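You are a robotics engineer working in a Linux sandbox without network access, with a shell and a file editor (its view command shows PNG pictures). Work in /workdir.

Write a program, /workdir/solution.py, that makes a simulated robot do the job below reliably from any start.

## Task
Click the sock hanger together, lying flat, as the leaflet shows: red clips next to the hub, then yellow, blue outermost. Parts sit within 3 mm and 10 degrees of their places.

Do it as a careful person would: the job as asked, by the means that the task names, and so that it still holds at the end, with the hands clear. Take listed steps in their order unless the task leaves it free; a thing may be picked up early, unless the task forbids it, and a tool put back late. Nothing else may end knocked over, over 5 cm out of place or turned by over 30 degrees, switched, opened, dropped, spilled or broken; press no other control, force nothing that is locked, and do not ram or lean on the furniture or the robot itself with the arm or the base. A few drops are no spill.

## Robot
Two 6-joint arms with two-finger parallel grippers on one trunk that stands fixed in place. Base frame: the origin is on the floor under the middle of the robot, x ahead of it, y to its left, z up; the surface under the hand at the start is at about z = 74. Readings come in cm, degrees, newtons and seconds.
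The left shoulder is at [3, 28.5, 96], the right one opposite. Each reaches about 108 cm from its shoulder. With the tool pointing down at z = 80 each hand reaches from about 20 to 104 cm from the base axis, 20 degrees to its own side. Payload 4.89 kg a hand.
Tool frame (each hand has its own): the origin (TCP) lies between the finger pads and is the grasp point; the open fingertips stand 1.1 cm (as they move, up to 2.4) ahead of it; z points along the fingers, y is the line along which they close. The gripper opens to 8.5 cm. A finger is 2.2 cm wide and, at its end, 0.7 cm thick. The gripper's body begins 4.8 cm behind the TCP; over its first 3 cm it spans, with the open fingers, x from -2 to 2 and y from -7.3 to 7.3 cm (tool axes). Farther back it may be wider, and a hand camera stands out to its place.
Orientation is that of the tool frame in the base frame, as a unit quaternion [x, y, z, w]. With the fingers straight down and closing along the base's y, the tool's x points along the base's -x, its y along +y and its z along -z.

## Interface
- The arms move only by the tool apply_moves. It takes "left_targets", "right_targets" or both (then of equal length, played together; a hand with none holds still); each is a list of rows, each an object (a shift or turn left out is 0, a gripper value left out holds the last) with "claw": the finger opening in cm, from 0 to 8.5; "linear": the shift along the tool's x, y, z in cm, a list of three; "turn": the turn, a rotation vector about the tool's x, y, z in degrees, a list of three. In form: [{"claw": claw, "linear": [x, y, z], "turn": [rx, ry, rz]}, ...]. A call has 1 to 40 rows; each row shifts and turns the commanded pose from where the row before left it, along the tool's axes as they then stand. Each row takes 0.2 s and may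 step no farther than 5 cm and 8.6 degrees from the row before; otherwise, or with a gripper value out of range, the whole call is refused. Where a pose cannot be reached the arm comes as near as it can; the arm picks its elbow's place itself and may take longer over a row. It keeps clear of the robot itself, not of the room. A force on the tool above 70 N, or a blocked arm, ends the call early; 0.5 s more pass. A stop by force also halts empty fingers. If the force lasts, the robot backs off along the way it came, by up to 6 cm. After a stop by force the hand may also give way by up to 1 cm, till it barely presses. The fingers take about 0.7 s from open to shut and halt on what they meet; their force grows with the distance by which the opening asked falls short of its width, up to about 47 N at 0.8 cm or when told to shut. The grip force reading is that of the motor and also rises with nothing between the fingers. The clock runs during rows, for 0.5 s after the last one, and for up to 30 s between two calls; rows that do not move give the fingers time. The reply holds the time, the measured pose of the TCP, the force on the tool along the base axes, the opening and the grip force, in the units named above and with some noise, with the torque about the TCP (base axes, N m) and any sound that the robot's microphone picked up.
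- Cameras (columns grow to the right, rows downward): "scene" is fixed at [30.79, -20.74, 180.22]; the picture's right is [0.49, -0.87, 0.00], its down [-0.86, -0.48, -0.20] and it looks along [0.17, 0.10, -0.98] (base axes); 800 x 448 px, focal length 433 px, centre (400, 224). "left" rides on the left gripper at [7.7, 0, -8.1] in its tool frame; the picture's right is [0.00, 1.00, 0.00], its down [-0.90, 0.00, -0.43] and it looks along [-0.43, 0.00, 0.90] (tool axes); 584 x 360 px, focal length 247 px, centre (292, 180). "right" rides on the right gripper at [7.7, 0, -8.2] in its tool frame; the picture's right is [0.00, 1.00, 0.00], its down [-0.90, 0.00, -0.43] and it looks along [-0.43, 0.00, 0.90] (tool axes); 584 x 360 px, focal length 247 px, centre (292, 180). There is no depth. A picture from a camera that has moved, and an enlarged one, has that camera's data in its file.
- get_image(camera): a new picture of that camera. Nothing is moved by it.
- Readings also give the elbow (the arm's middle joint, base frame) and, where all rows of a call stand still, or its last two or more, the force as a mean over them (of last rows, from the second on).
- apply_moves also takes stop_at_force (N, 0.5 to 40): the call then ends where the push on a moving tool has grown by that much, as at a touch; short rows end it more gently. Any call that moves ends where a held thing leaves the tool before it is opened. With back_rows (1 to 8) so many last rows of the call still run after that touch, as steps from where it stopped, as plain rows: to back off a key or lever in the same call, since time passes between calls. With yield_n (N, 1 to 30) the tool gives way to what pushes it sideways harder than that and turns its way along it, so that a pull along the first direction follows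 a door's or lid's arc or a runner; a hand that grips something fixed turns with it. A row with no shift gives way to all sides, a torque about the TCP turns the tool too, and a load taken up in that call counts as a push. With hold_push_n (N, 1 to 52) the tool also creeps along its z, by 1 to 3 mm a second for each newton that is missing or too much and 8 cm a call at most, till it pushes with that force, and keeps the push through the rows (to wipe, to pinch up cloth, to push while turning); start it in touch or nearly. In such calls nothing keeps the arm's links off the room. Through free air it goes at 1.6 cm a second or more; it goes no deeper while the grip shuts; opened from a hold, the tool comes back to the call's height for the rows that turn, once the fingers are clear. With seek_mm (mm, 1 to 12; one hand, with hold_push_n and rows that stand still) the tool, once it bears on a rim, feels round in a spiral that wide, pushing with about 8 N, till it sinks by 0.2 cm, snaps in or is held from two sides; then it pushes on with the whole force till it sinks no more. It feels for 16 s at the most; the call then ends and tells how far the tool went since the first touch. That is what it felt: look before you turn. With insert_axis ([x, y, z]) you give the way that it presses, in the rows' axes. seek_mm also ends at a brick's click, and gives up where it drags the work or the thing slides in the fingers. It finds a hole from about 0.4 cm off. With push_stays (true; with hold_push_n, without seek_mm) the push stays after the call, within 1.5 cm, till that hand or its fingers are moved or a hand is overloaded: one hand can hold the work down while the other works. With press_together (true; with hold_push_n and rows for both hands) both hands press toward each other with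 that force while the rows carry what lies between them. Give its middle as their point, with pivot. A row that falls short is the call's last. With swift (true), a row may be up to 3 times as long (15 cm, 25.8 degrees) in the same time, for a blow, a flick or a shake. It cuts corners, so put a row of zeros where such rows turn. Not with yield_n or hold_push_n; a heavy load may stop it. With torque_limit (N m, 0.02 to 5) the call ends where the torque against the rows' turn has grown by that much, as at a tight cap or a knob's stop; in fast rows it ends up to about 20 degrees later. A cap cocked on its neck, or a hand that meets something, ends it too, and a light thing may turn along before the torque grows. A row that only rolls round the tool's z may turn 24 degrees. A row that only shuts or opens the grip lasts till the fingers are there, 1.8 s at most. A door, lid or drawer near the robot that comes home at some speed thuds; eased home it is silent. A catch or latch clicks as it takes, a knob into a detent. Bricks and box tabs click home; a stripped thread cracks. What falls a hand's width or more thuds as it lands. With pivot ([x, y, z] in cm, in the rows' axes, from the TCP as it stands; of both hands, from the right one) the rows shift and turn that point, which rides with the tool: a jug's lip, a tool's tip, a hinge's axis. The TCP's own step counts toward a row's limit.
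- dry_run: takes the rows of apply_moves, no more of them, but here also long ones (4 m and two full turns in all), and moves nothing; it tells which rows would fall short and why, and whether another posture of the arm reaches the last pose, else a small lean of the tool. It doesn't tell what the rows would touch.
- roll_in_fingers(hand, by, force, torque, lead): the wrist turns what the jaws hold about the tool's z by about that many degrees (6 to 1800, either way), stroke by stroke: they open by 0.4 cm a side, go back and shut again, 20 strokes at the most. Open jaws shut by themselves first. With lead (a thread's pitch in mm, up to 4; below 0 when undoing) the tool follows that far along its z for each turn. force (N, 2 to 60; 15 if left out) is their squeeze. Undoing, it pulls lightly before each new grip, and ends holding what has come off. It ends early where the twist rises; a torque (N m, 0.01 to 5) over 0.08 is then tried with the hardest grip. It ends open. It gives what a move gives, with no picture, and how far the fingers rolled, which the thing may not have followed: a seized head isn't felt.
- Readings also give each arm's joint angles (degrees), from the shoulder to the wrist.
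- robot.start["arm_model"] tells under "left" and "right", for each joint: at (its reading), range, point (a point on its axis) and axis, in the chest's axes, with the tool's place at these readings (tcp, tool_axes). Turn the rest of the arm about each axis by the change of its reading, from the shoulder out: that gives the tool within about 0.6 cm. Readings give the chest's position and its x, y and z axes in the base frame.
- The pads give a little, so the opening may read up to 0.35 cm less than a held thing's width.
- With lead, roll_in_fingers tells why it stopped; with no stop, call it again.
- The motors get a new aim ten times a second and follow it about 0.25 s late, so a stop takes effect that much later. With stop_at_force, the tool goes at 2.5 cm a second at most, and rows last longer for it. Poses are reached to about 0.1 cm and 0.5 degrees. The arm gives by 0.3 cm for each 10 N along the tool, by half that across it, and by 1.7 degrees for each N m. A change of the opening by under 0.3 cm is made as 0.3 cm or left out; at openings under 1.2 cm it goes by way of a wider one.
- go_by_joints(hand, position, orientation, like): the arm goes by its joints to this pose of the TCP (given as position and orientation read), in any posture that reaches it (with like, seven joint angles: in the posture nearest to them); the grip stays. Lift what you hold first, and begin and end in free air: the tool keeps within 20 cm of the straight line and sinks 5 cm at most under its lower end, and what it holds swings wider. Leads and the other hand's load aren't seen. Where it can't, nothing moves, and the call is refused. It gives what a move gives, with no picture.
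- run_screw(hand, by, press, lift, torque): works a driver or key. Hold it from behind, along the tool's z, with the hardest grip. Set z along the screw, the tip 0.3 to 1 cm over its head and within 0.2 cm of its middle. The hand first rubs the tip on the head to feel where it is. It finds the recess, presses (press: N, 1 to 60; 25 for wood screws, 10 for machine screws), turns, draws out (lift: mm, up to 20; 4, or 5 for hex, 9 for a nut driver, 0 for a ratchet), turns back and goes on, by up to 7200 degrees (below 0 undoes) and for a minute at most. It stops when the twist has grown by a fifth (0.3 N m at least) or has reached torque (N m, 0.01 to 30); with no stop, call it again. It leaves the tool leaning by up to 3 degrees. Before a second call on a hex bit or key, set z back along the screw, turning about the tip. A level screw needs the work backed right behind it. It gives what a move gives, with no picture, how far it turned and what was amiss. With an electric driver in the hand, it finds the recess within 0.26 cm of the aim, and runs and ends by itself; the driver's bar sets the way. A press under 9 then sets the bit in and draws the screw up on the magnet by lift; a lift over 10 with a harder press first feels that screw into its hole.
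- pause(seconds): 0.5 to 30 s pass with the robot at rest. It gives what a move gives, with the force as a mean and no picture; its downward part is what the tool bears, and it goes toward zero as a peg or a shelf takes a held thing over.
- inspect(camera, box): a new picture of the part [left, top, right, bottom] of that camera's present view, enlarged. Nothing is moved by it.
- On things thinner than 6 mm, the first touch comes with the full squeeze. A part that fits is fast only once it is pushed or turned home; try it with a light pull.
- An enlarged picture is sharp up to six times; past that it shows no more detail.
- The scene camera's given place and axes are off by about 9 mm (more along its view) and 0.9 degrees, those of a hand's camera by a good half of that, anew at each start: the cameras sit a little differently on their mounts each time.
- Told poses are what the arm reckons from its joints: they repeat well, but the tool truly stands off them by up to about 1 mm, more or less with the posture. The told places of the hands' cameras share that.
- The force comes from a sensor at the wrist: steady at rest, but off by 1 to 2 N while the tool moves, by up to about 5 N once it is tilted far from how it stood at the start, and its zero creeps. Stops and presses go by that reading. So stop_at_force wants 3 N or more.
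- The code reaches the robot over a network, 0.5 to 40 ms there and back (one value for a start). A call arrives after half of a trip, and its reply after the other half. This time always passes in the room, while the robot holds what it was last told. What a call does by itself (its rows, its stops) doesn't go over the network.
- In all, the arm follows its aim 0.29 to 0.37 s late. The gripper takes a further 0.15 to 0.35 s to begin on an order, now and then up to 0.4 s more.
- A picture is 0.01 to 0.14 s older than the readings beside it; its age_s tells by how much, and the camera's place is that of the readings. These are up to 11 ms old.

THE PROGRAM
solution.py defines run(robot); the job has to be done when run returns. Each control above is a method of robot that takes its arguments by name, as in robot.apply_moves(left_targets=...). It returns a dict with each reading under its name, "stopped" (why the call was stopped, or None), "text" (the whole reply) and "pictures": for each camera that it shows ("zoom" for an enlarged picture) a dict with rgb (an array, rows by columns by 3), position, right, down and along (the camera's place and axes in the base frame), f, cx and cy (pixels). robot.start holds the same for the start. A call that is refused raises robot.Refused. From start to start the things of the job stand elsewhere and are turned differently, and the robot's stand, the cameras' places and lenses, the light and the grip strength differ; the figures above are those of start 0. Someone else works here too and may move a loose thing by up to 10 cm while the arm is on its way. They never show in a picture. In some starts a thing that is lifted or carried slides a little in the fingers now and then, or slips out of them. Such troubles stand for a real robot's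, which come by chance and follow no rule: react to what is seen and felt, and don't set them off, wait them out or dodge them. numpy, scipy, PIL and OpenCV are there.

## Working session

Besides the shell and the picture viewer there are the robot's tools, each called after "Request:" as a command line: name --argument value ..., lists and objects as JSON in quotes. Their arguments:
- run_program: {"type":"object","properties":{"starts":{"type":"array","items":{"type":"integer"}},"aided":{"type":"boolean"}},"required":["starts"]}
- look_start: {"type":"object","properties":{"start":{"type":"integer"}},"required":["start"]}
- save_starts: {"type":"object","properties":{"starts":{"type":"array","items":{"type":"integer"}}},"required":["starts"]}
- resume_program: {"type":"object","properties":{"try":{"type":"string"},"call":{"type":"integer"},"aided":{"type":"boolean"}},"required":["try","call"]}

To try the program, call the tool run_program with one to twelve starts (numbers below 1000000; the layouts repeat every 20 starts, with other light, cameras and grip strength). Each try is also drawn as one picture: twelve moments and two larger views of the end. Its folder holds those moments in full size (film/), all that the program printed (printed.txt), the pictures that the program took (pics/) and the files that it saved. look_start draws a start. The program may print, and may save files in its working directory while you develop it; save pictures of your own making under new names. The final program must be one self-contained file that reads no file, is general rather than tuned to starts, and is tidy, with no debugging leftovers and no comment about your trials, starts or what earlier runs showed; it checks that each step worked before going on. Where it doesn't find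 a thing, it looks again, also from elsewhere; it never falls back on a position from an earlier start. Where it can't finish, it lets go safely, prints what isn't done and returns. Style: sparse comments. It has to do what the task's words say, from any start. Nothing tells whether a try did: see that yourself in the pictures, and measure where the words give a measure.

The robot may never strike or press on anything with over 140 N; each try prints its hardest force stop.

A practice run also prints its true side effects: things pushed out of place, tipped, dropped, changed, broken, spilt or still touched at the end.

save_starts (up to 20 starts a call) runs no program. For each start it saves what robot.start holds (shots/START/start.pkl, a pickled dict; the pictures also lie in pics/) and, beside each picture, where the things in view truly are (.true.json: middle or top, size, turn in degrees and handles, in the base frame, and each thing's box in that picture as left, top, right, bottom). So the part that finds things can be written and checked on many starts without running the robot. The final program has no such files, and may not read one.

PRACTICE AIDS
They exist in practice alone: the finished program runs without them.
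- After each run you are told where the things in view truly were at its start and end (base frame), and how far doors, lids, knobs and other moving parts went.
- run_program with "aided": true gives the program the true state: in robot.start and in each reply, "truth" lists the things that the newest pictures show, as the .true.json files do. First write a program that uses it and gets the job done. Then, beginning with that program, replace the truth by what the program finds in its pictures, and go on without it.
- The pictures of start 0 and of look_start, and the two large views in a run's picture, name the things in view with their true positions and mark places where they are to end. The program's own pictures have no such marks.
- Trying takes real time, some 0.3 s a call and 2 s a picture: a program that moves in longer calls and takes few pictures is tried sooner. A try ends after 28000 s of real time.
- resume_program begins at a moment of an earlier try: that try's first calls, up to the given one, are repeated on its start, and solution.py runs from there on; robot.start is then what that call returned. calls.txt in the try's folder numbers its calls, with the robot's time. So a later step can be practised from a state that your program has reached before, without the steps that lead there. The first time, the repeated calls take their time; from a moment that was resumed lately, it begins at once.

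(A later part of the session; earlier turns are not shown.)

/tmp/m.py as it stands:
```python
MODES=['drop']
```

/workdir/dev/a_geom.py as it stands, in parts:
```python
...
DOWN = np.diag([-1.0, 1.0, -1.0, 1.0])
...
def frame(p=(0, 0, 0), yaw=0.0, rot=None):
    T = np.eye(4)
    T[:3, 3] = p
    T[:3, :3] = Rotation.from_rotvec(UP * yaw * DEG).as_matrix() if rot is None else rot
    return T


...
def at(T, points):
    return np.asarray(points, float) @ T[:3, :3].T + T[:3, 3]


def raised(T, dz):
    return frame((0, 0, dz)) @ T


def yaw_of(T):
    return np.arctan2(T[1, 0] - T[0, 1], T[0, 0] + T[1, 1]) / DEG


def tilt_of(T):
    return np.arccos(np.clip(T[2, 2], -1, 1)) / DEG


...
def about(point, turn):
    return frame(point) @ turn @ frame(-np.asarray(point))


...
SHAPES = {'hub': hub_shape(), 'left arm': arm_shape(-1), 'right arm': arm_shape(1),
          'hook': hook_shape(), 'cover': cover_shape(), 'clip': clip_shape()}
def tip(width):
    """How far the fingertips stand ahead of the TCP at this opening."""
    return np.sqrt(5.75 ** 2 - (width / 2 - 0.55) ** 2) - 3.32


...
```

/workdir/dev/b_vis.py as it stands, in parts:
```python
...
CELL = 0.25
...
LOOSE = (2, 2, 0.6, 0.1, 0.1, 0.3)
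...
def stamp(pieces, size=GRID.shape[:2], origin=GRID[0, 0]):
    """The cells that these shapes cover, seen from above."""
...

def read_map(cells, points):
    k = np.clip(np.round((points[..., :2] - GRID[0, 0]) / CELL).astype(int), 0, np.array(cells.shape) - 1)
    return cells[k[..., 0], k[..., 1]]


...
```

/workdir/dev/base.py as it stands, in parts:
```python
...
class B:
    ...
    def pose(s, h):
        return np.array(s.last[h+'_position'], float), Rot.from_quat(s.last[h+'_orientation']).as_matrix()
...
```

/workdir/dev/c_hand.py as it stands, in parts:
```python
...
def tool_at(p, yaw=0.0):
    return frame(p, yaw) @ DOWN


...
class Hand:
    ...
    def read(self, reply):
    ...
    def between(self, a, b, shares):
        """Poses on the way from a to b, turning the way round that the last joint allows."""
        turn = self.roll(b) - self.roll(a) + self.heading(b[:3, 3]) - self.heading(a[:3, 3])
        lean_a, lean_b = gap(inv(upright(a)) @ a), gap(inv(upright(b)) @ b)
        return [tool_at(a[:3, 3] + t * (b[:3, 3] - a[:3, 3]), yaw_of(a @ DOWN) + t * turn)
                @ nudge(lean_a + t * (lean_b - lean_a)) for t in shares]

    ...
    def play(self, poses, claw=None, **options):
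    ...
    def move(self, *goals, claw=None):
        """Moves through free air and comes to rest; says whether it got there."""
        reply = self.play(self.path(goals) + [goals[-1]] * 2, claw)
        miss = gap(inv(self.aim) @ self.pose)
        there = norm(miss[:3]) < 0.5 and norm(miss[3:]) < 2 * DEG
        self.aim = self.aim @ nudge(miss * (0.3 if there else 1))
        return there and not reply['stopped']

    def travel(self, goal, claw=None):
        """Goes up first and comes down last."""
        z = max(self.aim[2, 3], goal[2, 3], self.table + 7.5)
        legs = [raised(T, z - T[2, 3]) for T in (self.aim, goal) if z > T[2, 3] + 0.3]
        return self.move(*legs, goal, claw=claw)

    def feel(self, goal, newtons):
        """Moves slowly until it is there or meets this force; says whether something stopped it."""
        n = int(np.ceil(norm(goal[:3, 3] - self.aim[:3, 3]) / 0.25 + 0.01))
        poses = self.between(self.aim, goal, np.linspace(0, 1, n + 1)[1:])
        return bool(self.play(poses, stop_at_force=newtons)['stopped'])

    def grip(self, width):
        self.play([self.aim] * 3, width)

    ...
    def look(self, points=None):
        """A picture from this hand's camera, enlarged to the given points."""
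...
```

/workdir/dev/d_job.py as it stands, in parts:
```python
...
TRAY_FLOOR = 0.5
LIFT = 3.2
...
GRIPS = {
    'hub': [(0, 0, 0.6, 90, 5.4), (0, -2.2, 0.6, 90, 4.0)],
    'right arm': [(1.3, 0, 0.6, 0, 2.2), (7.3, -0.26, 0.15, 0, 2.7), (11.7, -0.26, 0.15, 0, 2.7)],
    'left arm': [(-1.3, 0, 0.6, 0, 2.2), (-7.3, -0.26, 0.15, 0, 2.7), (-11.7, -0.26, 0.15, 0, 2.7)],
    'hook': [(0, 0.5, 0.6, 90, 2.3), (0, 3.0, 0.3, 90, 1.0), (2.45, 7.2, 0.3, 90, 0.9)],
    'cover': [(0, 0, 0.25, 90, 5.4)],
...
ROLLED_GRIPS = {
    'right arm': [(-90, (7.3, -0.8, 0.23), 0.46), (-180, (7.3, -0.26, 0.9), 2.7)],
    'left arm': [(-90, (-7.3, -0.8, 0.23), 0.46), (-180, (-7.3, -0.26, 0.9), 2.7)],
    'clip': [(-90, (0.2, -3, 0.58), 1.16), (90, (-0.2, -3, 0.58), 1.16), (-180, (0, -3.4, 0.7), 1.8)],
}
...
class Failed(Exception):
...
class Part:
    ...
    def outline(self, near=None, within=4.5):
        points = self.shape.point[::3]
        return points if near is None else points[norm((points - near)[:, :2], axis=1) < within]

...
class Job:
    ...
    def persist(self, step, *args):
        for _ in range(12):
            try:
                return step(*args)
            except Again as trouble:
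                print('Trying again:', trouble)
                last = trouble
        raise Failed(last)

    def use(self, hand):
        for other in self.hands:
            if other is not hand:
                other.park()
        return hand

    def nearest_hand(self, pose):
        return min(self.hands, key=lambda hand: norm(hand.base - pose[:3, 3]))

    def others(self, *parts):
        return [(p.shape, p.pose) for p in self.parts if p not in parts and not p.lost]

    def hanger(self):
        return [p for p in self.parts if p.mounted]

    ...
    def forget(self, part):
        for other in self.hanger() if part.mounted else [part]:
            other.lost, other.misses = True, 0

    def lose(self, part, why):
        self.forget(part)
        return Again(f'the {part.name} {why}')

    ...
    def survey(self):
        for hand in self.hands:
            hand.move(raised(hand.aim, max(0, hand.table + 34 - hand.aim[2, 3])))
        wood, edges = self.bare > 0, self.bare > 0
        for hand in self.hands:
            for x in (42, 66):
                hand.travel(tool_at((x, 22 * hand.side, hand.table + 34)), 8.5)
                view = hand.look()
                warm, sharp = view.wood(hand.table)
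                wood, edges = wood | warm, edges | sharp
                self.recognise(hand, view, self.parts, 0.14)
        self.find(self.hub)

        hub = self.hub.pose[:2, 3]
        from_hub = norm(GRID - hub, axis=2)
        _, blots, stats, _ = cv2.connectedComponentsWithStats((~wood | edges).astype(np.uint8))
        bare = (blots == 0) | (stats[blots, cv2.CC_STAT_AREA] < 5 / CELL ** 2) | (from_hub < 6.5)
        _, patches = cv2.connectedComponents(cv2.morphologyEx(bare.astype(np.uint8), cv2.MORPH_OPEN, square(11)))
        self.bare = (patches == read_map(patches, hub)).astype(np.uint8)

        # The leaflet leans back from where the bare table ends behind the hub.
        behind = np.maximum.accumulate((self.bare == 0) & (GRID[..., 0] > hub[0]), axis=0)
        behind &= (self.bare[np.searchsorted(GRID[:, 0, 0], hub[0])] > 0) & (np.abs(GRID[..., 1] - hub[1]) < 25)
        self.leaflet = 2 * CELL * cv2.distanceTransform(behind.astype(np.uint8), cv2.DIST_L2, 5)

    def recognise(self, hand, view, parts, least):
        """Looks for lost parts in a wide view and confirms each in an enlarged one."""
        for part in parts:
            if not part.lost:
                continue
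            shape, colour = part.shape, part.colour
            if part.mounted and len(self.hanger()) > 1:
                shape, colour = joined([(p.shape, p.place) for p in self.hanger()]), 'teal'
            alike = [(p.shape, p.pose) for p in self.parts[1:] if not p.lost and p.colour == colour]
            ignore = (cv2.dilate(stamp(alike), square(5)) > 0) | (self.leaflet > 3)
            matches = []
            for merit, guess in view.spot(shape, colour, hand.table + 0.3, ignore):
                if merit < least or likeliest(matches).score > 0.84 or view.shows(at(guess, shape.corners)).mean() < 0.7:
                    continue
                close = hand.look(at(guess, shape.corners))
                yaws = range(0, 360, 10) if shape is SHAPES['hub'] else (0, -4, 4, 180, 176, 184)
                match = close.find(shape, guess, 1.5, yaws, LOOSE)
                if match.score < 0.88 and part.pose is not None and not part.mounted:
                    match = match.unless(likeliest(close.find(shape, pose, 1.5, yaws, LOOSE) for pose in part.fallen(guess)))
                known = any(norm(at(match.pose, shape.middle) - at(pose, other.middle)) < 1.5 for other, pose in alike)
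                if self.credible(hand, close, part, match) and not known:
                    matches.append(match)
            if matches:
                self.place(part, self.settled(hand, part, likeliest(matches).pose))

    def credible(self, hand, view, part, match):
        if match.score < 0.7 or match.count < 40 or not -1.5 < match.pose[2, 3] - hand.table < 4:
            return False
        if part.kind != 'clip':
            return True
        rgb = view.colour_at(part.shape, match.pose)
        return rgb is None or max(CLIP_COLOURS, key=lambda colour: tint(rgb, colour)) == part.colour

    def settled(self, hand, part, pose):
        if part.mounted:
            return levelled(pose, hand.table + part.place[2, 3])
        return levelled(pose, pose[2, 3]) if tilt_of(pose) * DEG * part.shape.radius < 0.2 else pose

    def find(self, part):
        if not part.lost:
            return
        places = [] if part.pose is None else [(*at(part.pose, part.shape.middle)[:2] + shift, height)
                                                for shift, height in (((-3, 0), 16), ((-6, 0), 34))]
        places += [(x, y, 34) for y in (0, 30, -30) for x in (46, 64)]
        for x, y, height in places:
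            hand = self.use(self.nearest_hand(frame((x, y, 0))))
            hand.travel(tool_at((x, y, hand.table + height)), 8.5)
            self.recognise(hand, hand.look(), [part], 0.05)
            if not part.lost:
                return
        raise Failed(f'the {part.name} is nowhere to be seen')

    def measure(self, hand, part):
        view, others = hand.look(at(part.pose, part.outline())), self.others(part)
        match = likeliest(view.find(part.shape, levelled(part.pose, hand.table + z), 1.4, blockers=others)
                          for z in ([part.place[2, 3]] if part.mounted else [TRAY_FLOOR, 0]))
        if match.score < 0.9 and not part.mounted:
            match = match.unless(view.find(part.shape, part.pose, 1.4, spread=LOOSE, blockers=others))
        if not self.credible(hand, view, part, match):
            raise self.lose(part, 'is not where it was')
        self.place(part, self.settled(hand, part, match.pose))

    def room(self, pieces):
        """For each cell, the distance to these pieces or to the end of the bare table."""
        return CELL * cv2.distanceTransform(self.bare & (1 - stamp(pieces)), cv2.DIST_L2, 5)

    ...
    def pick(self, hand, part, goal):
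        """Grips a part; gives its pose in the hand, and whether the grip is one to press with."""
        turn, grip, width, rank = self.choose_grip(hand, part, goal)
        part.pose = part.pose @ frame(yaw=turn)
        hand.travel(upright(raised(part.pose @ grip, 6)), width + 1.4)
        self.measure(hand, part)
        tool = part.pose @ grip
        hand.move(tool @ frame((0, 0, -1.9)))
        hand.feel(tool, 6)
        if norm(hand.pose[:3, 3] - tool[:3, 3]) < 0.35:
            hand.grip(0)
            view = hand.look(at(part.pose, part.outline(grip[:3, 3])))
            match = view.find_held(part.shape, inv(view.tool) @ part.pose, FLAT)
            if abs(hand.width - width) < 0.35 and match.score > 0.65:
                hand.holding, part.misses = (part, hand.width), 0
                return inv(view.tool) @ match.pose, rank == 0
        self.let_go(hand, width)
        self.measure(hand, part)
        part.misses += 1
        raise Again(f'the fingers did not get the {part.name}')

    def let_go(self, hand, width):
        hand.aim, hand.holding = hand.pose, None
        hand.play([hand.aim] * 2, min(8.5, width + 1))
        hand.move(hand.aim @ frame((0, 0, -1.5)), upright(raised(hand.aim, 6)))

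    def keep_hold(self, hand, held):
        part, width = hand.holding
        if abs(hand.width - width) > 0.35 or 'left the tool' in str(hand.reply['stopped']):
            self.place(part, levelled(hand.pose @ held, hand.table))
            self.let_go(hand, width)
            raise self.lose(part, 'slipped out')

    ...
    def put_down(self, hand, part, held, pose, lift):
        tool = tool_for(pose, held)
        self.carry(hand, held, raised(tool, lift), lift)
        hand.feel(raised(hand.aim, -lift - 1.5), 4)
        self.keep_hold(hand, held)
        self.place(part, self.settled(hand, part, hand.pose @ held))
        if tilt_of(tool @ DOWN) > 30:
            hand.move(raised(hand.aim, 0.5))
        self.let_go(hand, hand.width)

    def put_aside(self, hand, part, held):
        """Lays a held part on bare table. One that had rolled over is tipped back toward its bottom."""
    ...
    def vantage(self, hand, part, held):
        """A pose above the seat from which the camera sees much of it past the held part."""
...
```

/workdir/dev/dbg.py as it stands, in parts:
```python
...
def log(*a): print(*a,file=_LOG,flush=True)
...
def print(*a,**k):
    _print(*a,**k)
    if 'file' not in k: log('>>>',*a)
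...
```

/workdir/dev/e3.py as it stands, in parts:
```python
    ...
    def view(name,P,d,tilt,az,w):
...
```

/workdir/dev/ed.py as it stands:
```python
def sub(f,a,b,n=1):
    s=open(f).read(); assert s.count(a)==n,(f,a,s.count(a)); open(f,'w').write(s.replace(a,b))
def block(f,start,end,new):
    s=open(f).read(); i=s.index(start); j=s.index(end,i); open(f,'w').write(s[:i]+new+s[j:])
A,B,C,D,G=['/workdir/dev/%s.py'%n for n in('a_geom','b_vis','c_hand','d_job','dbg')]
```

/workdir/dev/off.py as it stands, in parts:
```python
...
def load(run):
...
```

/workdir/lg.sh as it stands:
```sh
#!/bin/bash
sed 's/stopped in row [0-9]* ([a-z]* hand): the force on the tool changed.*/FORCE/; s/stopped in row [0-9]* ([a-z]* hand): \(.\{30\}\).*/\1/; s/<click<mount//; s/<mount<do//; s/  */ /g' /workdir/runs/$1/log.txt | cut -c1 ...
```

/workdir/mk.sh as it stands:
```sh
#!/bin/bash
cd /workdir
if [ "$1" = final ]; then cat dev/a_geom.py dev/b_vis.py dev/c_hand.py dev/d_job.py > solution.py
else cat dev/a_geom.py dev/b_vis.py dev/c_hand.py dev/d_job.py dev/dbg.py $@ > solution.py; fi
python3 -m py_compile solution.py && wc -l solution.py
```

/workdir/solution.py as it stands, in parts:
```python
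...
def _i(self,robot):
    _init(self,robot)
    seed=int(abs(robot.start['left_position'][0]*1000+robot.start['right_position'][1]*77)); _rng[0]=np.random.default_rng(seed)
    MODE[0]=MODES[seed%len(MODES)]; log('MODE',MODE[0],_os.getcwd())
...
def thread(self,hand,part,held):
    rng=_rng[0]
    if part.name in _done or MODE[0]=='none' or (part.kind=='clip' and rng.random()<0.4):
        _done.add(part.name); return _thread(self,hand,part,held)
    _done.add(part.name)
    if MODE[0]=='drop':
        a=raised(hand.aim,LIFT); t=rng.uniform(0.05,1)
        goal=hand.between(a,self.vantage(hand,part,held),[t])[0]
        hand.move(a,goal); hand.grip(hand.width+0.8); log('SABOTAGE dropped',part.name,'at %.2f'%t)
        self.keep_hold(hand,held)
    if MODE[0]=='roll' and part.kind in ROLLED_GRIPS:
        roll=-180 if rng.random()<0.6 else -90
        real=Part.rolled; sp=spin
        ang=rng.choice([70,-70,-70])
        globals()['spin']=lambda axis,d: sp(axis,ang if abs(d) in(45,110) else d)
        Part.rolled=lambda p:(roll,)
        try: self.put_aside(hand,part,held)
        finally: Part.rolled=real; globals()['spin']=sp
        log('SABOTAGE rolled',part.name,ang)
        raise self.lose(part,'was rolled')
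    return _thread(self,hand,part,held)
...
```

View /workdir/start0/pics/000_scene.png

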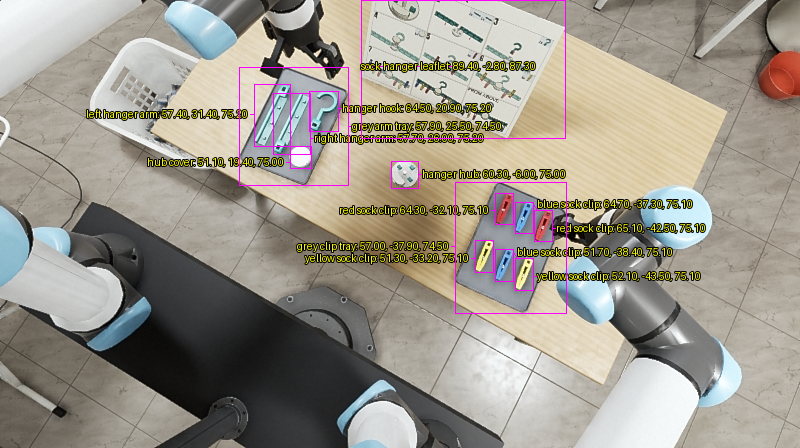

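```bash
cd /workdir && ls runs/013_start21 | grep -v '^ov' ; ./lg.sh 013_start21 | grep -n -E 'SABOT|>>>|MOUNTED' | head -60
```

```text
calls.txt
film
film.png
log.txt
map.png
pics
printed.txt
solution.py
views.pkl
77:SABOTAGE dropped right arm at 0.92
80:>>> Trying again: the right arm slipped out
129:MOUNTED right arm real 221
143:SABOTAGE dropped left arm at 0.86
146:>>> Trying again: the left arm slipped out
222:MOUNTED left arm real 341
232:SABOTAGE dropped hook at 0.39
235:>>> Trying again: the hook slipped out
268:MOUNTED hook real 413
278:SABOTAGE dropped cover at 0.37
281:>>> Trying again: the cover slipped out
307:MOUNTED cover real 474
330:MOUNTED red clip of the right arm real 516
340:SABOTAGE dropped red clip of the left arm at 0.20
343:>>> Trying again: the red clip of the left arm slipped out
377:>>> Trying again: the red clip of the left arm needs another grip
449:>>> Trying again: the red clip of the left arm needs another grip
503:>>> Trying again: the red clip of the left arm needs another grip
575:>>> Trying again: the red clip of the left arm needs another grip
647:>>> Trying again: the red clip of the left arm needs another grip
719:>>> Trying again: the red clip of the left arm needs another grip
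791:>>> Trying again: the red clip of the left arm needs another grip
863:>>> Trying again: the red clip of the left arm needs another grip
916:>>> Trying again: the red clip of the left arm needs another grip
988:>>> Trying again: the red clip of the left arm needs another grip
1060:>>> Trying again: the red clip of the left arm needs another grip
1061:>>> Stopped: the red clip of the left arm needs another grip
1063:>>> Not clicked on: red clip of the left arm, yellow clip of the right arm, yellow clip of the left arm, blue clip of the right arm, blue clip of the 
```

```bash
cd /workdir && python3 - <<'E'
import re,glob,collections,numpy as np
W=collections.defaultdict(list)
for f in glob.glob('runs/01[0-3]_*/log.txt'):
    L=open(f).read().split('\n')
    for i,l in enumerate(L):
        if ' grip<pick' in l:
            w=float(re.search(r' w ([\d.]+)',l)[1]); m=re.search(r'pick held (.+?) score ([\d.]+)',L[i+1])
            if m: W[m[1]].append(w)
for k,v in W.items(): print(k,len(v),sorted(collections.Counter(np.round(v,1)).items()), np.percentile(v,[5,50,95]))
E
grep -h joined runs/01*/log.txt | cut -c1-160 | head -20; ./lg.sh 013_start21 | sed -n 360,380p; ./lg.sh 013_start24 | head -40; cat shots/0/pics/000_scene.true.json | python3 -c "
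import json,sys
d=json.load(sys.stdin)
for t in (d if isinstance(d,list) else d.get('things',d)): 
    if 'tray' in str(t): print(t)"
```

```text
right arm 39 [(np.float64(2.2), 35), (np.float64(2.7), 4)] [2.19  2.2   2.663]
left arm 34 [(np.float64(0.0), 1), (np.float64(2.2), 30), (np.float64(2.7), 3)] [2.1865 2.2    2.677 ]
hook 32 [(np.float64(2.3), 32)] [2.27 2.31 2.33]
cover 28 [(np.float64(5.3), 2), (np.float64(5.4), 26)] [5.337  5.365  5.4065]
clip 158 [(np.float64(0.0), 3), (np.float64(1.2), 21), (np.float64(1.8), 123), (np.float64(2.1), 11)] [1.19 1.8  2.08]
hub 18 [(np.float64(5.4), 18)] [5.39 5.4  5.41]
  ov225 recognise joined score 0.71 n 900 moved [0.06 0.14 -0.30 | -0.3 0.0 0.6] at [63.41  8.35 73.98] yaw -71.4 tilt 0.3
  ov226 recognise joined score 0.41 n 979 moved [-0.47 -0.48 -0.32 | 0.3 0.1 -0.3] at [63.36  8.33 73.95] yaw 107.7 tilt 0.3
  ov227 recognise joined score 0.37 n 916 moved [1.92 -0.46 -0.27 | 0.1 0.1 3.6] at [63.34  8.35 74.01] yaw 111.6 tilt 0.2
  ov233 recognise joined score 0.72 n 901 moved [0.08 0.18 -0.28 | -0.4 0.0 0.6] at [63.44  8.35 73.99] yaw -71.4 tilt 0.4
  ov234 recognise joined score 0.39 n 979 moved [-0.49 -0.52 -0.31 | 0.2 0.3 -0.2] at [63.39  8.32 73.97] yaw 107.8 tilt 0.4
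  ov235 recognise joined score 0.35 n 922 moved [1.90 -0.46 -0.23 | 0.5 0.4 3.5] at [63.35  8.33 74.04] yaw 111.5 tilt 0.7
  ov241 recognise joined score 0.72 n 900 moved [0.07 0.18 -0.27 | -0.4 0.0 0.6] at [63.44  8.36 74.01] yaw -71.4 tilt 0.4
  ov242 recognise joined score 0.40 n 980 moved [-0.48 -0.51 -0.30 | 0.4 0.1 -0.3] at [63.39  8.33 73.98] yaw 107.7 tilt 0.4
  ov243 recognise joined score 0.36 n 964 moved [1.77 -0.48 -0.15 | 7.1 4.0 -1.7] at [63.41  8.22 74.13] yaw 106.3 tilt 8.2
  ov249 recognise joined score 0.73 n 900 moved [0.06 0.15 -0.28 | -0.3 -0.0 0.5] at [63.41  8.36 74.  ] yaw -71.5 tilt 0.3
  ov250 recognise joined score 0.40 n 979 moved [-0.46 -0.48 -0.28 | 0.5 0.1 -0.3] at [63.35  8.34 73.99] yaw 107.7 tilt 0.5
  ov251 recognise joined score 0.38 n 934 moved [1.93 -0.47 -0.25 | 0.2 -0.2 3.7] at [63.35  8.36 74.02] yaw 111.7 tilt 0.3
  ov257 recognise joined score 0.73 n 900 moved [0.06 0.16 -0.29 | -0.4 0.0 0.6] at [63.42  8.36 73.98] yaw -71.4 tilt 0.4
  ov258 recognise joined score 0.37 n 950 moved [-0.45 -0.48 -0.27 | 0.3 -0.0 3.7] at [63.35  8.35 74.  ] yaw 111.7 tilt 0.3
  ov259 recognise joined score 0.35 n 933 moved [1.93 -0.48 -0.28 | 0.0 -0.3 3.7] at [63.36  8.37 74.  ] yaw 111.7 tilt 0.3
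  ov265 recognise joined score 0.72 n 899 moved [0.06 0.15 -0.30 | -0.3 -0.0 0.5] at [63.41  8.36 73.98] yaw -71.5 tilt 0.3
  ov266 recognise joined score 0.43 n 977 moved [-0.48 -0.45 -0.22 | 0.8 1.3 -0.1] at [63.32  8.32 74.06] yaw 107.9 tilt 1.5
  ov267 recognise joined score 0.40 n 949 moved [1.85 -0.36 -0.19 | 2.0 2.4 -1.1] at [63.27  8.25 74.08] yaw 106.9 tilt 3.1
  ov273 recognise joined score 0.73 n 899 moved [0.07 0.17 -0.31 | -0.4 0.0 0.6] at [63.44  8.35 73.97] yaw -71.4 tilt 0.4
  ov274 recognise joined score 0.42 n 979 moved [-0.47 -0.49 -0.28 | 0.4 -0.1 -0.2] at [63.36  8.34 74.  ] yaw 107.8 tilt 0.4
 ov156 recognise clip score 0.72 n 176 moved [-2.04 -5.23 0.97 | -173.2 25.3 1.6] at [ 69.44 -27.29 77.18] yaw -68.2 tilt 88.8
 ov157 recognise clip score 0.38 n 244 moved [0.07 -6.12 0.45 | -7.7 0.8 -176.1] at [ 70.14 -27.52 75.03] yaw -57.5 tilt 175.0
 ov158 recognise clip score 0.32 n 243 moved [0.05 -5.74 1.49 | -6.8 -28.5 -174.3] at [ 69.88 -27.59 75.14] yaw 161.1 tilt 170.5
 ov159 recognise clip score 0.35 n 229 moved [-0.00 -5.91 -0.48 | -7.0 31.9 -172.5] at [ 70.04 -27.48 76.13] yaw 61.6 tilt 168.0
 t425 r move<travel<pick [ 67.33 -28.44 85.02] yaw 15 miss [0.04 0.02 0.01] F [0.1 0. 0.1] w 2.55 
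 ov160 measure clip score 0.22 n 230 moved [-0.56 1.23 -0.00 | -0.0 -0.0 0.1] at [ 70.6 -27.38 74.53] yaw -63.1 tilt 0.0
 ov161 measure clip score 0.25 n 230 moved [-0.50 1.56 -0.00 | -0.0 -0.0 0.3] at [ 70.92 -27.3 74.03] yaw -62.9 tilt 0.0
 ov162 measure clip score 0.85 n 162 moved [-0.39 0.39 -0.04 | 0.4 0.3 -2.9] at [ 70.06 -28.41 75.36] yaw -65.7 tilt 90.2
 t427 r move<pick<click [ 67.71 -28.43 80.28] yaw 16 miss [-0.02 -0.01 -0.03] F [-0.6 0. 0.3] w 2.55 
 t430 r feel<pick<click [ 67.38 -28.49 78.41] yaw 16 miss [-0.06 0.01 -0.02] F [-0.4 -0.4 0.2] w 2.55 
 t431 r grip<pick<click [ 67.38 -28.49 78.41] yaw 15 miss [-0.06 0.01 -0.02] F [-0.1 -0.2 0.1] w 1.19 
 ov163 pick held clip score 0.88 n 86 moved [0.22 -0.15 0.03 | -0.1 -0.1 -6.0]
 t435 r move<carry<put_down [53.83 -5.05 80.38] yaw 18 miss [-0.01 0.05 -0.07] F [-0.9 -0.9 -0.4] w 1.19 
 t439 r feel<put_down<put_aside [53.79 -5.14 77.25] yaw 18 miss [-0.05 -0.06 1.52] F [-0.6 0. 0.5] w 1.19 FORCE
 t440 r move<put_down<put_aside [53.86 -5.18 77.73] yaw 18 miss [ 0.07 -0.04 -0.02] F [-0.8 -0.6 -0.7] w 1.19 
 t442 r let_go<put_down<put_aside [53.86 -5.18 77.73] yaw 18 miss [0. 0. 0.] F [-0.8 -0.7 -0.5] w 2.17 
 t445 r move<let_go<put_down [53.88 -5.16 83.76] yaw 18 miss [0.02 0.02 0.03] F [ 0. 0.3 -0.1] w 2.17 
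>>> Trying again: the red clip of the left arm needs another grip
 t447 r move<travel<find [49.86 -3.45 90.01] yaw 0 miss [-0. -0. -0.02] F [ 0.6 -0.3 -0.2] w 8.5 
 ov164 recognise clip score 0.29 n 222 moved [-0.04 1.44 0.28 | -2.0 4.3 -2.9] at [49.02 -4.33 74.61] yaw 107.1 tilt 4.8
 ov165 recognise clip score 0.29 n 222 moved [-0.04 1.44 0.28 | -2.0 4.3 -2.9] at [49.02 -4.33 74.61] yaw 107.1 tilt 4.8
MODE drop /workdir/runs/013_start24
 t2 l move<survey<do [ 53. 18.32 107.96] yaw 0 miss [ 0.01 0.01 -0.04] F [ 0.3 0.4 -0.4] w 8.51 
 t3 r move<survey<do [ 60.79 -23.69 108.01] yaw 0 miss [ 0.01 -0.01 0.01] F [ 0.3 0.4 -0.7] w 8.51 
 t5 l move<travel<survey [ 41.97 21.99 107.96] yaw 0 miss [-0.03 -0.01 -0.04] F [ 0.4 -0.4 0.4] w 8.51 
 ov001 recognise hub score 0.21 n 308 moved [-1.51 -0.54 -0.04 | 2.6 -1.6 140.5] at [57.49 34.21 74.26] yaw 140.5 tilt 2.3
 ov002 recognise hub score 0.92 n 253 moved [-0.12 0.03 0.65 | -0.2 -0.5 -87.1] at [63.38 5.53 74.95] yaw -87.1 tilt 0.5
 ov003 recognise left arm score 0.79 n 247 moved [-14.75 -0.38 0.33 | 1.5 0.9 -174.6] at [58.13 40.83 74.63] yaw 176.1 tilt 1.2
 ov004 recognise hook score 0.95 n 280 moved [0.17 -0.71 0.63 | 0.5 0.0 -0.3] at [66.85 34.23 74.93] yaw -92.1 tilt 0.5
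 ov005 recognise cover score 0.94 n 124 moved [-0.62 -0.19 0.88 | -0.3 -0.2 4.0] at [57.63 34.56 75.18] yaw 4.0 tilt 0.3
 ov006 recognise clip score 0.94 n 292 moved [-0.94 -1.06 0.91 | 1.0 -0.8 -1.8] at [ 73.02 -19.31 75.21] yaw -91.8 tilt 1.3
 ov007 recognise clip score 0.95 n 290 moved [-1.38 -1.01 0.94 | 1.0 -1.0 -1.5] at [ 72.57 -29.87 75.24] yaw -91.5 tilt 1.4
 ov008 recognise clip score 0.92 n 290 moved [-1.27 -0.93 1.06 | 1.3 -1.0 8.7] at [ 59.34 -29.12 75.36] yaw -91.3 tilt 1.6
 ov009 recognise clip score 0.95 n 296 moved [-0.92 -0.54 1.05 | 1.1 -1.0 -1.8] at [ 59.78 -18.58 75.35] yaw -91.8 tilt 1.4
 ov010 recognise clip score 0.94 n 295 moved [-1.40 -0.76 1.05 | 1.1 -0.8 -1.6] at [ 59.56 -23.85 75.35] yaw -91.6 tilt 1.3
 ov011 recognise clip score 0.27 n 294 moved [-0.13 -0.83 0.06 | 2.8 -3.7 6.2] at [ 73.66 -25.65 74.36] yaw -103.8 tilt 4.7
 ov012 recognise clip score 0.94 n 295 moved [-2.53 -1.17 1.05 | 1.1 -0.7 8.4] at [ 59.56 -23.84 75.35] yaw -91.6 tilt 1.3
 t15 l move<travel<survey [ 66.02 22. 107.96] yaw 0 miss [ 0.02 0. -0.04] F [-0.3 0. 0.1] w 8.51 
 ov013 recognise right arm score 0.67 n 432 moved [-0.10 -0.56 0.17 | 0.5 1.1 -0.6] at [73.16 46.01 74.47] yaw 177.0 tilt 1.2
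 ov014 recognise clip score 0.22 n 297 moved [0.15 -0.05 0.06 | 5.2 0.1 7.1] at [ 72.79 -25.93 74.36] yaw -102.9 tilt 5.2
 t19 r move<travel<survey [ 41.97 -21.94 107.99] yaw 0 miss [-0.03 0.06 -0.01] F [ 0.4 0.1 -0.1] w 8.51 
 ov015 recognise clip score 0.94 n 248 moved [0.11 -0.34 0.45 | 0.5 0.4 -2.1] at [ 72.24 -22.61 74.75] yaw -92.1 tilt 0.7
 t23 r move<travel<survey [ 65.99 -21.95 107.97] yaw 0 miss [-0.01 0.05 -0.03] F [ 0.2 0. -0.3] w 8.51 
survey lost ['right arm']
 t28 r move<travel<park [ 45. -50.03 106. ] yaw 0 miss [ 0. -0.03 0. ] F [ 0.4 -0.1 0.1] w 8.51 
 t32 l move<travel<calibrate [66.43 5.49 86.47] yaw 0 miss [ 0.05 -0.04 -0.03] F [-0.3 0.1 0.4] w 8.51 
 ov016 calibrate hub score 0.90 n 289 moved [-0.27 0.04 0.90 | 0.0 -0.5 0.1] at [63.41 5.81 74.9 ] yaw -87.0 tilt 0.5
 t36 l move<travel<calibrate [65.07 0.8 81.48] yaw -70 miss [-0.02 -0.04 -0.02] F [-0.2 0.4 0.5] w 8.51 
 ov017 calibrate hub score 0.89 n 284 moved [-0.81 -0.37 0.89 | -0.5 -0.1 0.1] at [62.97 6.33 74.89] yaw -86.9 tilt 0.5
 t42 l move<travel<calibrate [65.05 10.28 81.49] yaw 70 miss [-0.04 0.05 -0.01] F [ 0.3 -0.7 0.3] w 8.51 
 ov018 calibrate hub score 0.93 n 299 moved [-0.58 0.63 0.90 | 0.3 -0.1 0.1] at [63.98 6.14 74.9 ] yaw -86.9 tilt 0.3
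 t46 l move<travel<calibrate [63.35 5.56 81.52] yaw 0 miss [-0.03 0.03 0.02] F [-0.1 0.1 0.3] w 8.51 
 ov019 calibrate hub score 0.88 n 293 moved [-0.30 0.04 0.91 | 0.0 -0.4 0.1] at [63.41 5.84 74.91] yaw -87.0 tilt 0.4
 residual 0.9
 t48 l move<travel<calibrate [56.27 5.52 78.4 ] yaw -0 miss [ 0.02 0.02 -0. ] F [0.3 0. 1. ] w 0.0 
 t51 l feel<calibrate<do [56.3 5.47 76.39] yaw -0 miss [ 0.05 -0.03 1.99] F [ 0.3 -0.1 1.5] w 0.0 FORCE
 t52 l move<calibrate<do [56.24 5.53 81.39] yaw 0 miss [-0.01 0.03 -0.01] F [ 0.2 -0.3 0.3] w 0.0 
calibrated left [0.40 -0.29 0.87 | 0.1 0.6 -0.2] table 73.99
 t56 l move<travel<pick [63.48 6.48 82.55] yaw 3 miss [-0.02 0.06 -0.05] F [-0.5 0.2 1. ] w 6.75 
 ov020 measure hub score 0.93 n 297 moved [-0.00 0.00 0.01 | -0.0 0.1 0.0] at [63.51 6.42 73.99] yaw -86.5 tilt 0.1
 t58 l move<pick<make_room [63.47 6.46 78.52] yaw 3 miss [-0.04 0.04 0.02] F [0.1 0. 0.7] w 6.75 
{'name': 'grey clip tray', 'centre': [57.0, -37.9, 74.5], 'size': [19.0, 28.0, 1.1], 'yaw': -85.0, 'tilt': 0, 'foot_top_z': [74.0, 75.1], 'box': [455, 182, 566, 313]}
{'name': 'grey arm tray', 'centre': [57.9, 25.5, 74.5], 'size': [19.0, 28.0, 1.1], 'yaw': -83.0, 'tilt': 0, 'foot_top_z': [74.0, 75.1], 'box': [239, 67, 348, 185]}
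```

```bash
cd /workdir && python3 - <<'E'
exec(open('/workdir/dev/ed.py').read())
sub(D,"""                if self.credible(hand, close, part, match) and not known:
                    matches.append(match)
""","""                if self.credible(hand, close, part, match) and not known and not self.mirrored(close, part, match):
                    matches.append(match)
""")
sub(D,"""        if match.score < 0.7 or match.count < 40 or not -1.5 < match.pose[2, 3] - hand.table < 4:
            return False
""","""        if match.score < 0.7 and match.evidence < 6 or match.count < 40 or not -1.5 < match.pose[2, 3] - hand.table < 4:
            return False
""")
sub(D,"""    def settled(self, hand, part, pose):
""","""    def mirrored(self, view, part, match):
        \"\"\"Whether what was taken for one arm looks more like the other.\"\"\"
        if 'arm' not in part.kind:
            return False
        twin = SHAPES['left arm' if part.kind == 'right arm' else 'right arm']
        return view.find(twin, match.pose @ frame(part.shape.middle - twin.middle), spread=LOOSE).evidence > match.evidence

    def settled(self, hand, part, pose):
""")
block(D,"    def find(self, part):","    def measure(",'''    def find(self, part):
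        if not part.lost or self.search(part):
            return
        for other in self.parts:
            if not other.mounted:
                self.forget(other)
        if not self.search(part):
            raise Failed(f'the {part.name} is nowhere to be seen')

    def search(self, part):
        places = [] if part.pose is None else [(*at(part.pose, part.shape.middle)[:2] + shift, height)
                                                for shift, height in (((-3, 0), 16), ((-6, 0), 34))]
        places += [(x, y, 34) for y in (0, 30, -30) for x in (46, 64)]
        for x, y, height in places:
            hand = self.use(self.nearest_hand(frame((x, y, 0))))
            hand.travel(tool_at((x, y, hand.table + height)), 8.5)
            self.recognise(hand, hand.look(), [part], 0.05)
            if not part.lost:
                return True
        return False

''')
sub(D,"""        self.measure(hand, part)
        tool = part.pose @ grip
""","""        self.measure(hand, part)
        if part.misses > 3:
            self.draw_clear(hand, part)
            raise self.lose(part, 'had to be drawn clear')
        tool = part.pose @ grip
""")
sub(D,"if abs(hand.width - width) < 0.35 and match.score > 0.65:","if -0.35 < hand.width - width < 0.17 and match.score > 0.65:")
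sub(D,"""    def let_go(self, hand, width):
""",'''    def draw_clear(self, hand, part):
        """Slides a part away from its neighbours and the trays' rims, with a light push on its top."""
        body = at(part.pose, part.shape.corners)
        ground = self.bare if body[:, 2].min() < hand.table + TRAY_FLOOR / 2 else 1 - self.bare
        free = ground & (1 - stamp(self.others(part)))
        room = np.minimum(distances(free) - distances(1 - free), 3)
        shifts = [at(frame(yaw=yaw), (length, 0, 0)) for length in (1.5, 3) for yaw in range(0, 360, 20)]
        shift = max(shifts, key=lambda shift: read_map(room, at(part.pose, part.outline()) + shift).mean())
        tool = tool_at((*at(part.pose, part.shape.middle)[:2], body[:, 2].max() + tip(0)), yaw_of(hand.aim @ DOWN))
        hand.move(raised(tool, 1), claw=0)
        if hand.feel(raised(tool, -2), 4):
            hand.play(hand.between(hand.aim, frame(shift) @ hand.aim, np.linspace(0, 1, 12)), hold_push_n=4)
        hand.aim = hand.pose
        hand.move(raised(hand.aim, 6))

    def let_go(self, hand, width):
''')
sub(D,"""        if tilt_of(tool @ DOWN) > 30:
            hand.move(raised(hand.aim, 0.5))
""","")
sub(D,"[(-90, (0.2, -3, 0.58), 1.16), (90, (-0.2, -3, 0.58), 1.16),","[(-90, (0.4, -3, 0.58), 1.16), (90, (-0.4, -3, 0.58), 1.16),")
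sub(D,"for _ in range(12):","for _ in range(16):")
sub(D,"return CELL * cv2.distanceTransform(self.bare & (1 - stamp(pieces)), cv2.DIST_L2, 5)","return distances(self.bare & (1 - stamp(pieces)))")
sub(D,"2 * CELL * cv2.distanceTransform(behind.astype(np.uint8), cv2.DIST_L2, 5)","2 * distances(behind)")
sub(B,"""def read_map(cells, points):
""",'''def distances(cells):
    """For each marked cell, how far it is to the nearest unmarked one."""
    return CELL * cv2.distanceTransform(cells.astype(np.uint8), cv2.DIST_L2, 5)


def read_map(cells, points):
''')
E
cat > dev/sab.py <<'E'


# ================= practice-only sabotage
_done=set(); _rng=[None]; MODE=[None]
_init=Job.__init__
def _i(self,robot):
    _init(self,robot)
    seed=int(abs(robot.start['left_position'][0]*1000+robot.start['right_position'][1]*77)); _rng[0]=np.random.default_rng(seed)
    MODE[0]=MODES.get(int(_os.getcwd().split('start')[-1]),'none'); log('MODE',MODE[0],_os.getcwd())
    if MODE[0]=='rank':
        for k in GRIPS:
            if len(GRIPS[k])>1 and k!='hub': GRIPS[k][0]=(100,)+GRIPS[k][0][1:]
Job.__init__=_i
_thread=Job.thread
def thread(self,hand,part,held):
    rng=_rng[0]
    if part.name in _done or MODE[0]=='none' or (part.kind=='clip' and rng.random()<(0.4 if MODE[0]=='drop' else 0.7)):
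        _done.add(part.name); return _thread(self,hand,part,held)
    _done.add(part.name)
    if MODE[0]=='drop':
        a=raised(hand.aim,LIFT); t=rng.uniform(0.05,1)
        goal=hand.between(a,self.vantage(hand,part,held),[t])[0]
        hand.move(a,goal); hand.grip(hand.width+0.8); log('SABOTAGE dropped',part.name,'at %.2f'%t)
        self.keep_hold(hand,held)
    if MODE[0]=='roll' and part.kind in ROLLED_GRIPS:
        real=Part.rolled; sp=spin
        ang=rng.choice([-70,-70]) if 'arm' in part.kind else rng.choice([70,-70])
        globals()['spin']=lambda axis,d: sp(axis,ang if abs(d) in(45,110) else d)
        Part.rolled=lambda p:(-90,)
        try: self.put_aside(hand,part,held)
        finally: Part.rolled=real; globals()['spin']=sp
        log('SABOTAGE rolled',part.name,ang)
        raise self.lose(part,'was rolled')
    return _thread(self,hand,part,held)
Job.thread=thread
_mount=Job.mount
def mount(self,part):
    rng=_rng[0]
    if MODE[0]=='shove' and part.name+'s' not in _done and rng.random()<0.45 and not self.hub.lost:
        _done.add(part.name+'s')
        hand=self.use(self.nearest_hand(self.hub.pose)); room=self.room(self.others(*self.hanger()))
        body=np.concatenate([at(p.pose,p.shape.corners) for p in self.hanger()])
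        for _ in range(300):
            sh=at(frame(yaw=rng.uniform(0,360)),(rng.uniform(1,9),0,0)); yaw=rng.uniform(-20,20)
            T=frame(sh)@about(self.hub.pose[:3,3],frame(yaw=yaw))
            if read_map(room,at(T,body)).min()>0: break
        tool=tool_at((*self.hub.pose[:2,3],body[:,2].max()+tip(0)),0)
        hand.travel(raised(tool,1),0); hand.feel(raised(tool,-2),4)
        hand.play(hand.between(hand.aim,T@hand.aim,np.linspace(0,1,20)),hold_push_n=5); hand.aim=hand.pose
        hand.move(raised(hand.aim,6)); log('SABOTAGE shoved',np.round(sh,1),round(yaw))
    return _mount(self,part)
Job.mount=mount
E
echo "MODES={15:'drop',19:'drop',21:'drop',22:'drop',24:'drop',27:'drop',1:'roll',2:'roll',4:'rank',6:'rank',7:'shove',9:'shove'}" > /tmp/m.py; ./mk.sh dev/sab.py /tmp/m.py
```

```text
1325 solution.py
```

```bash
cd /workdir && sed -i 's/GRIPS\[k\]\[0\]=(100,)/GRIPS[k][0]=(1000,)/' dev/sab.py && ./mk.sh dev/sab.py /tmp/m.py
```

```text
1325 solution.py
```

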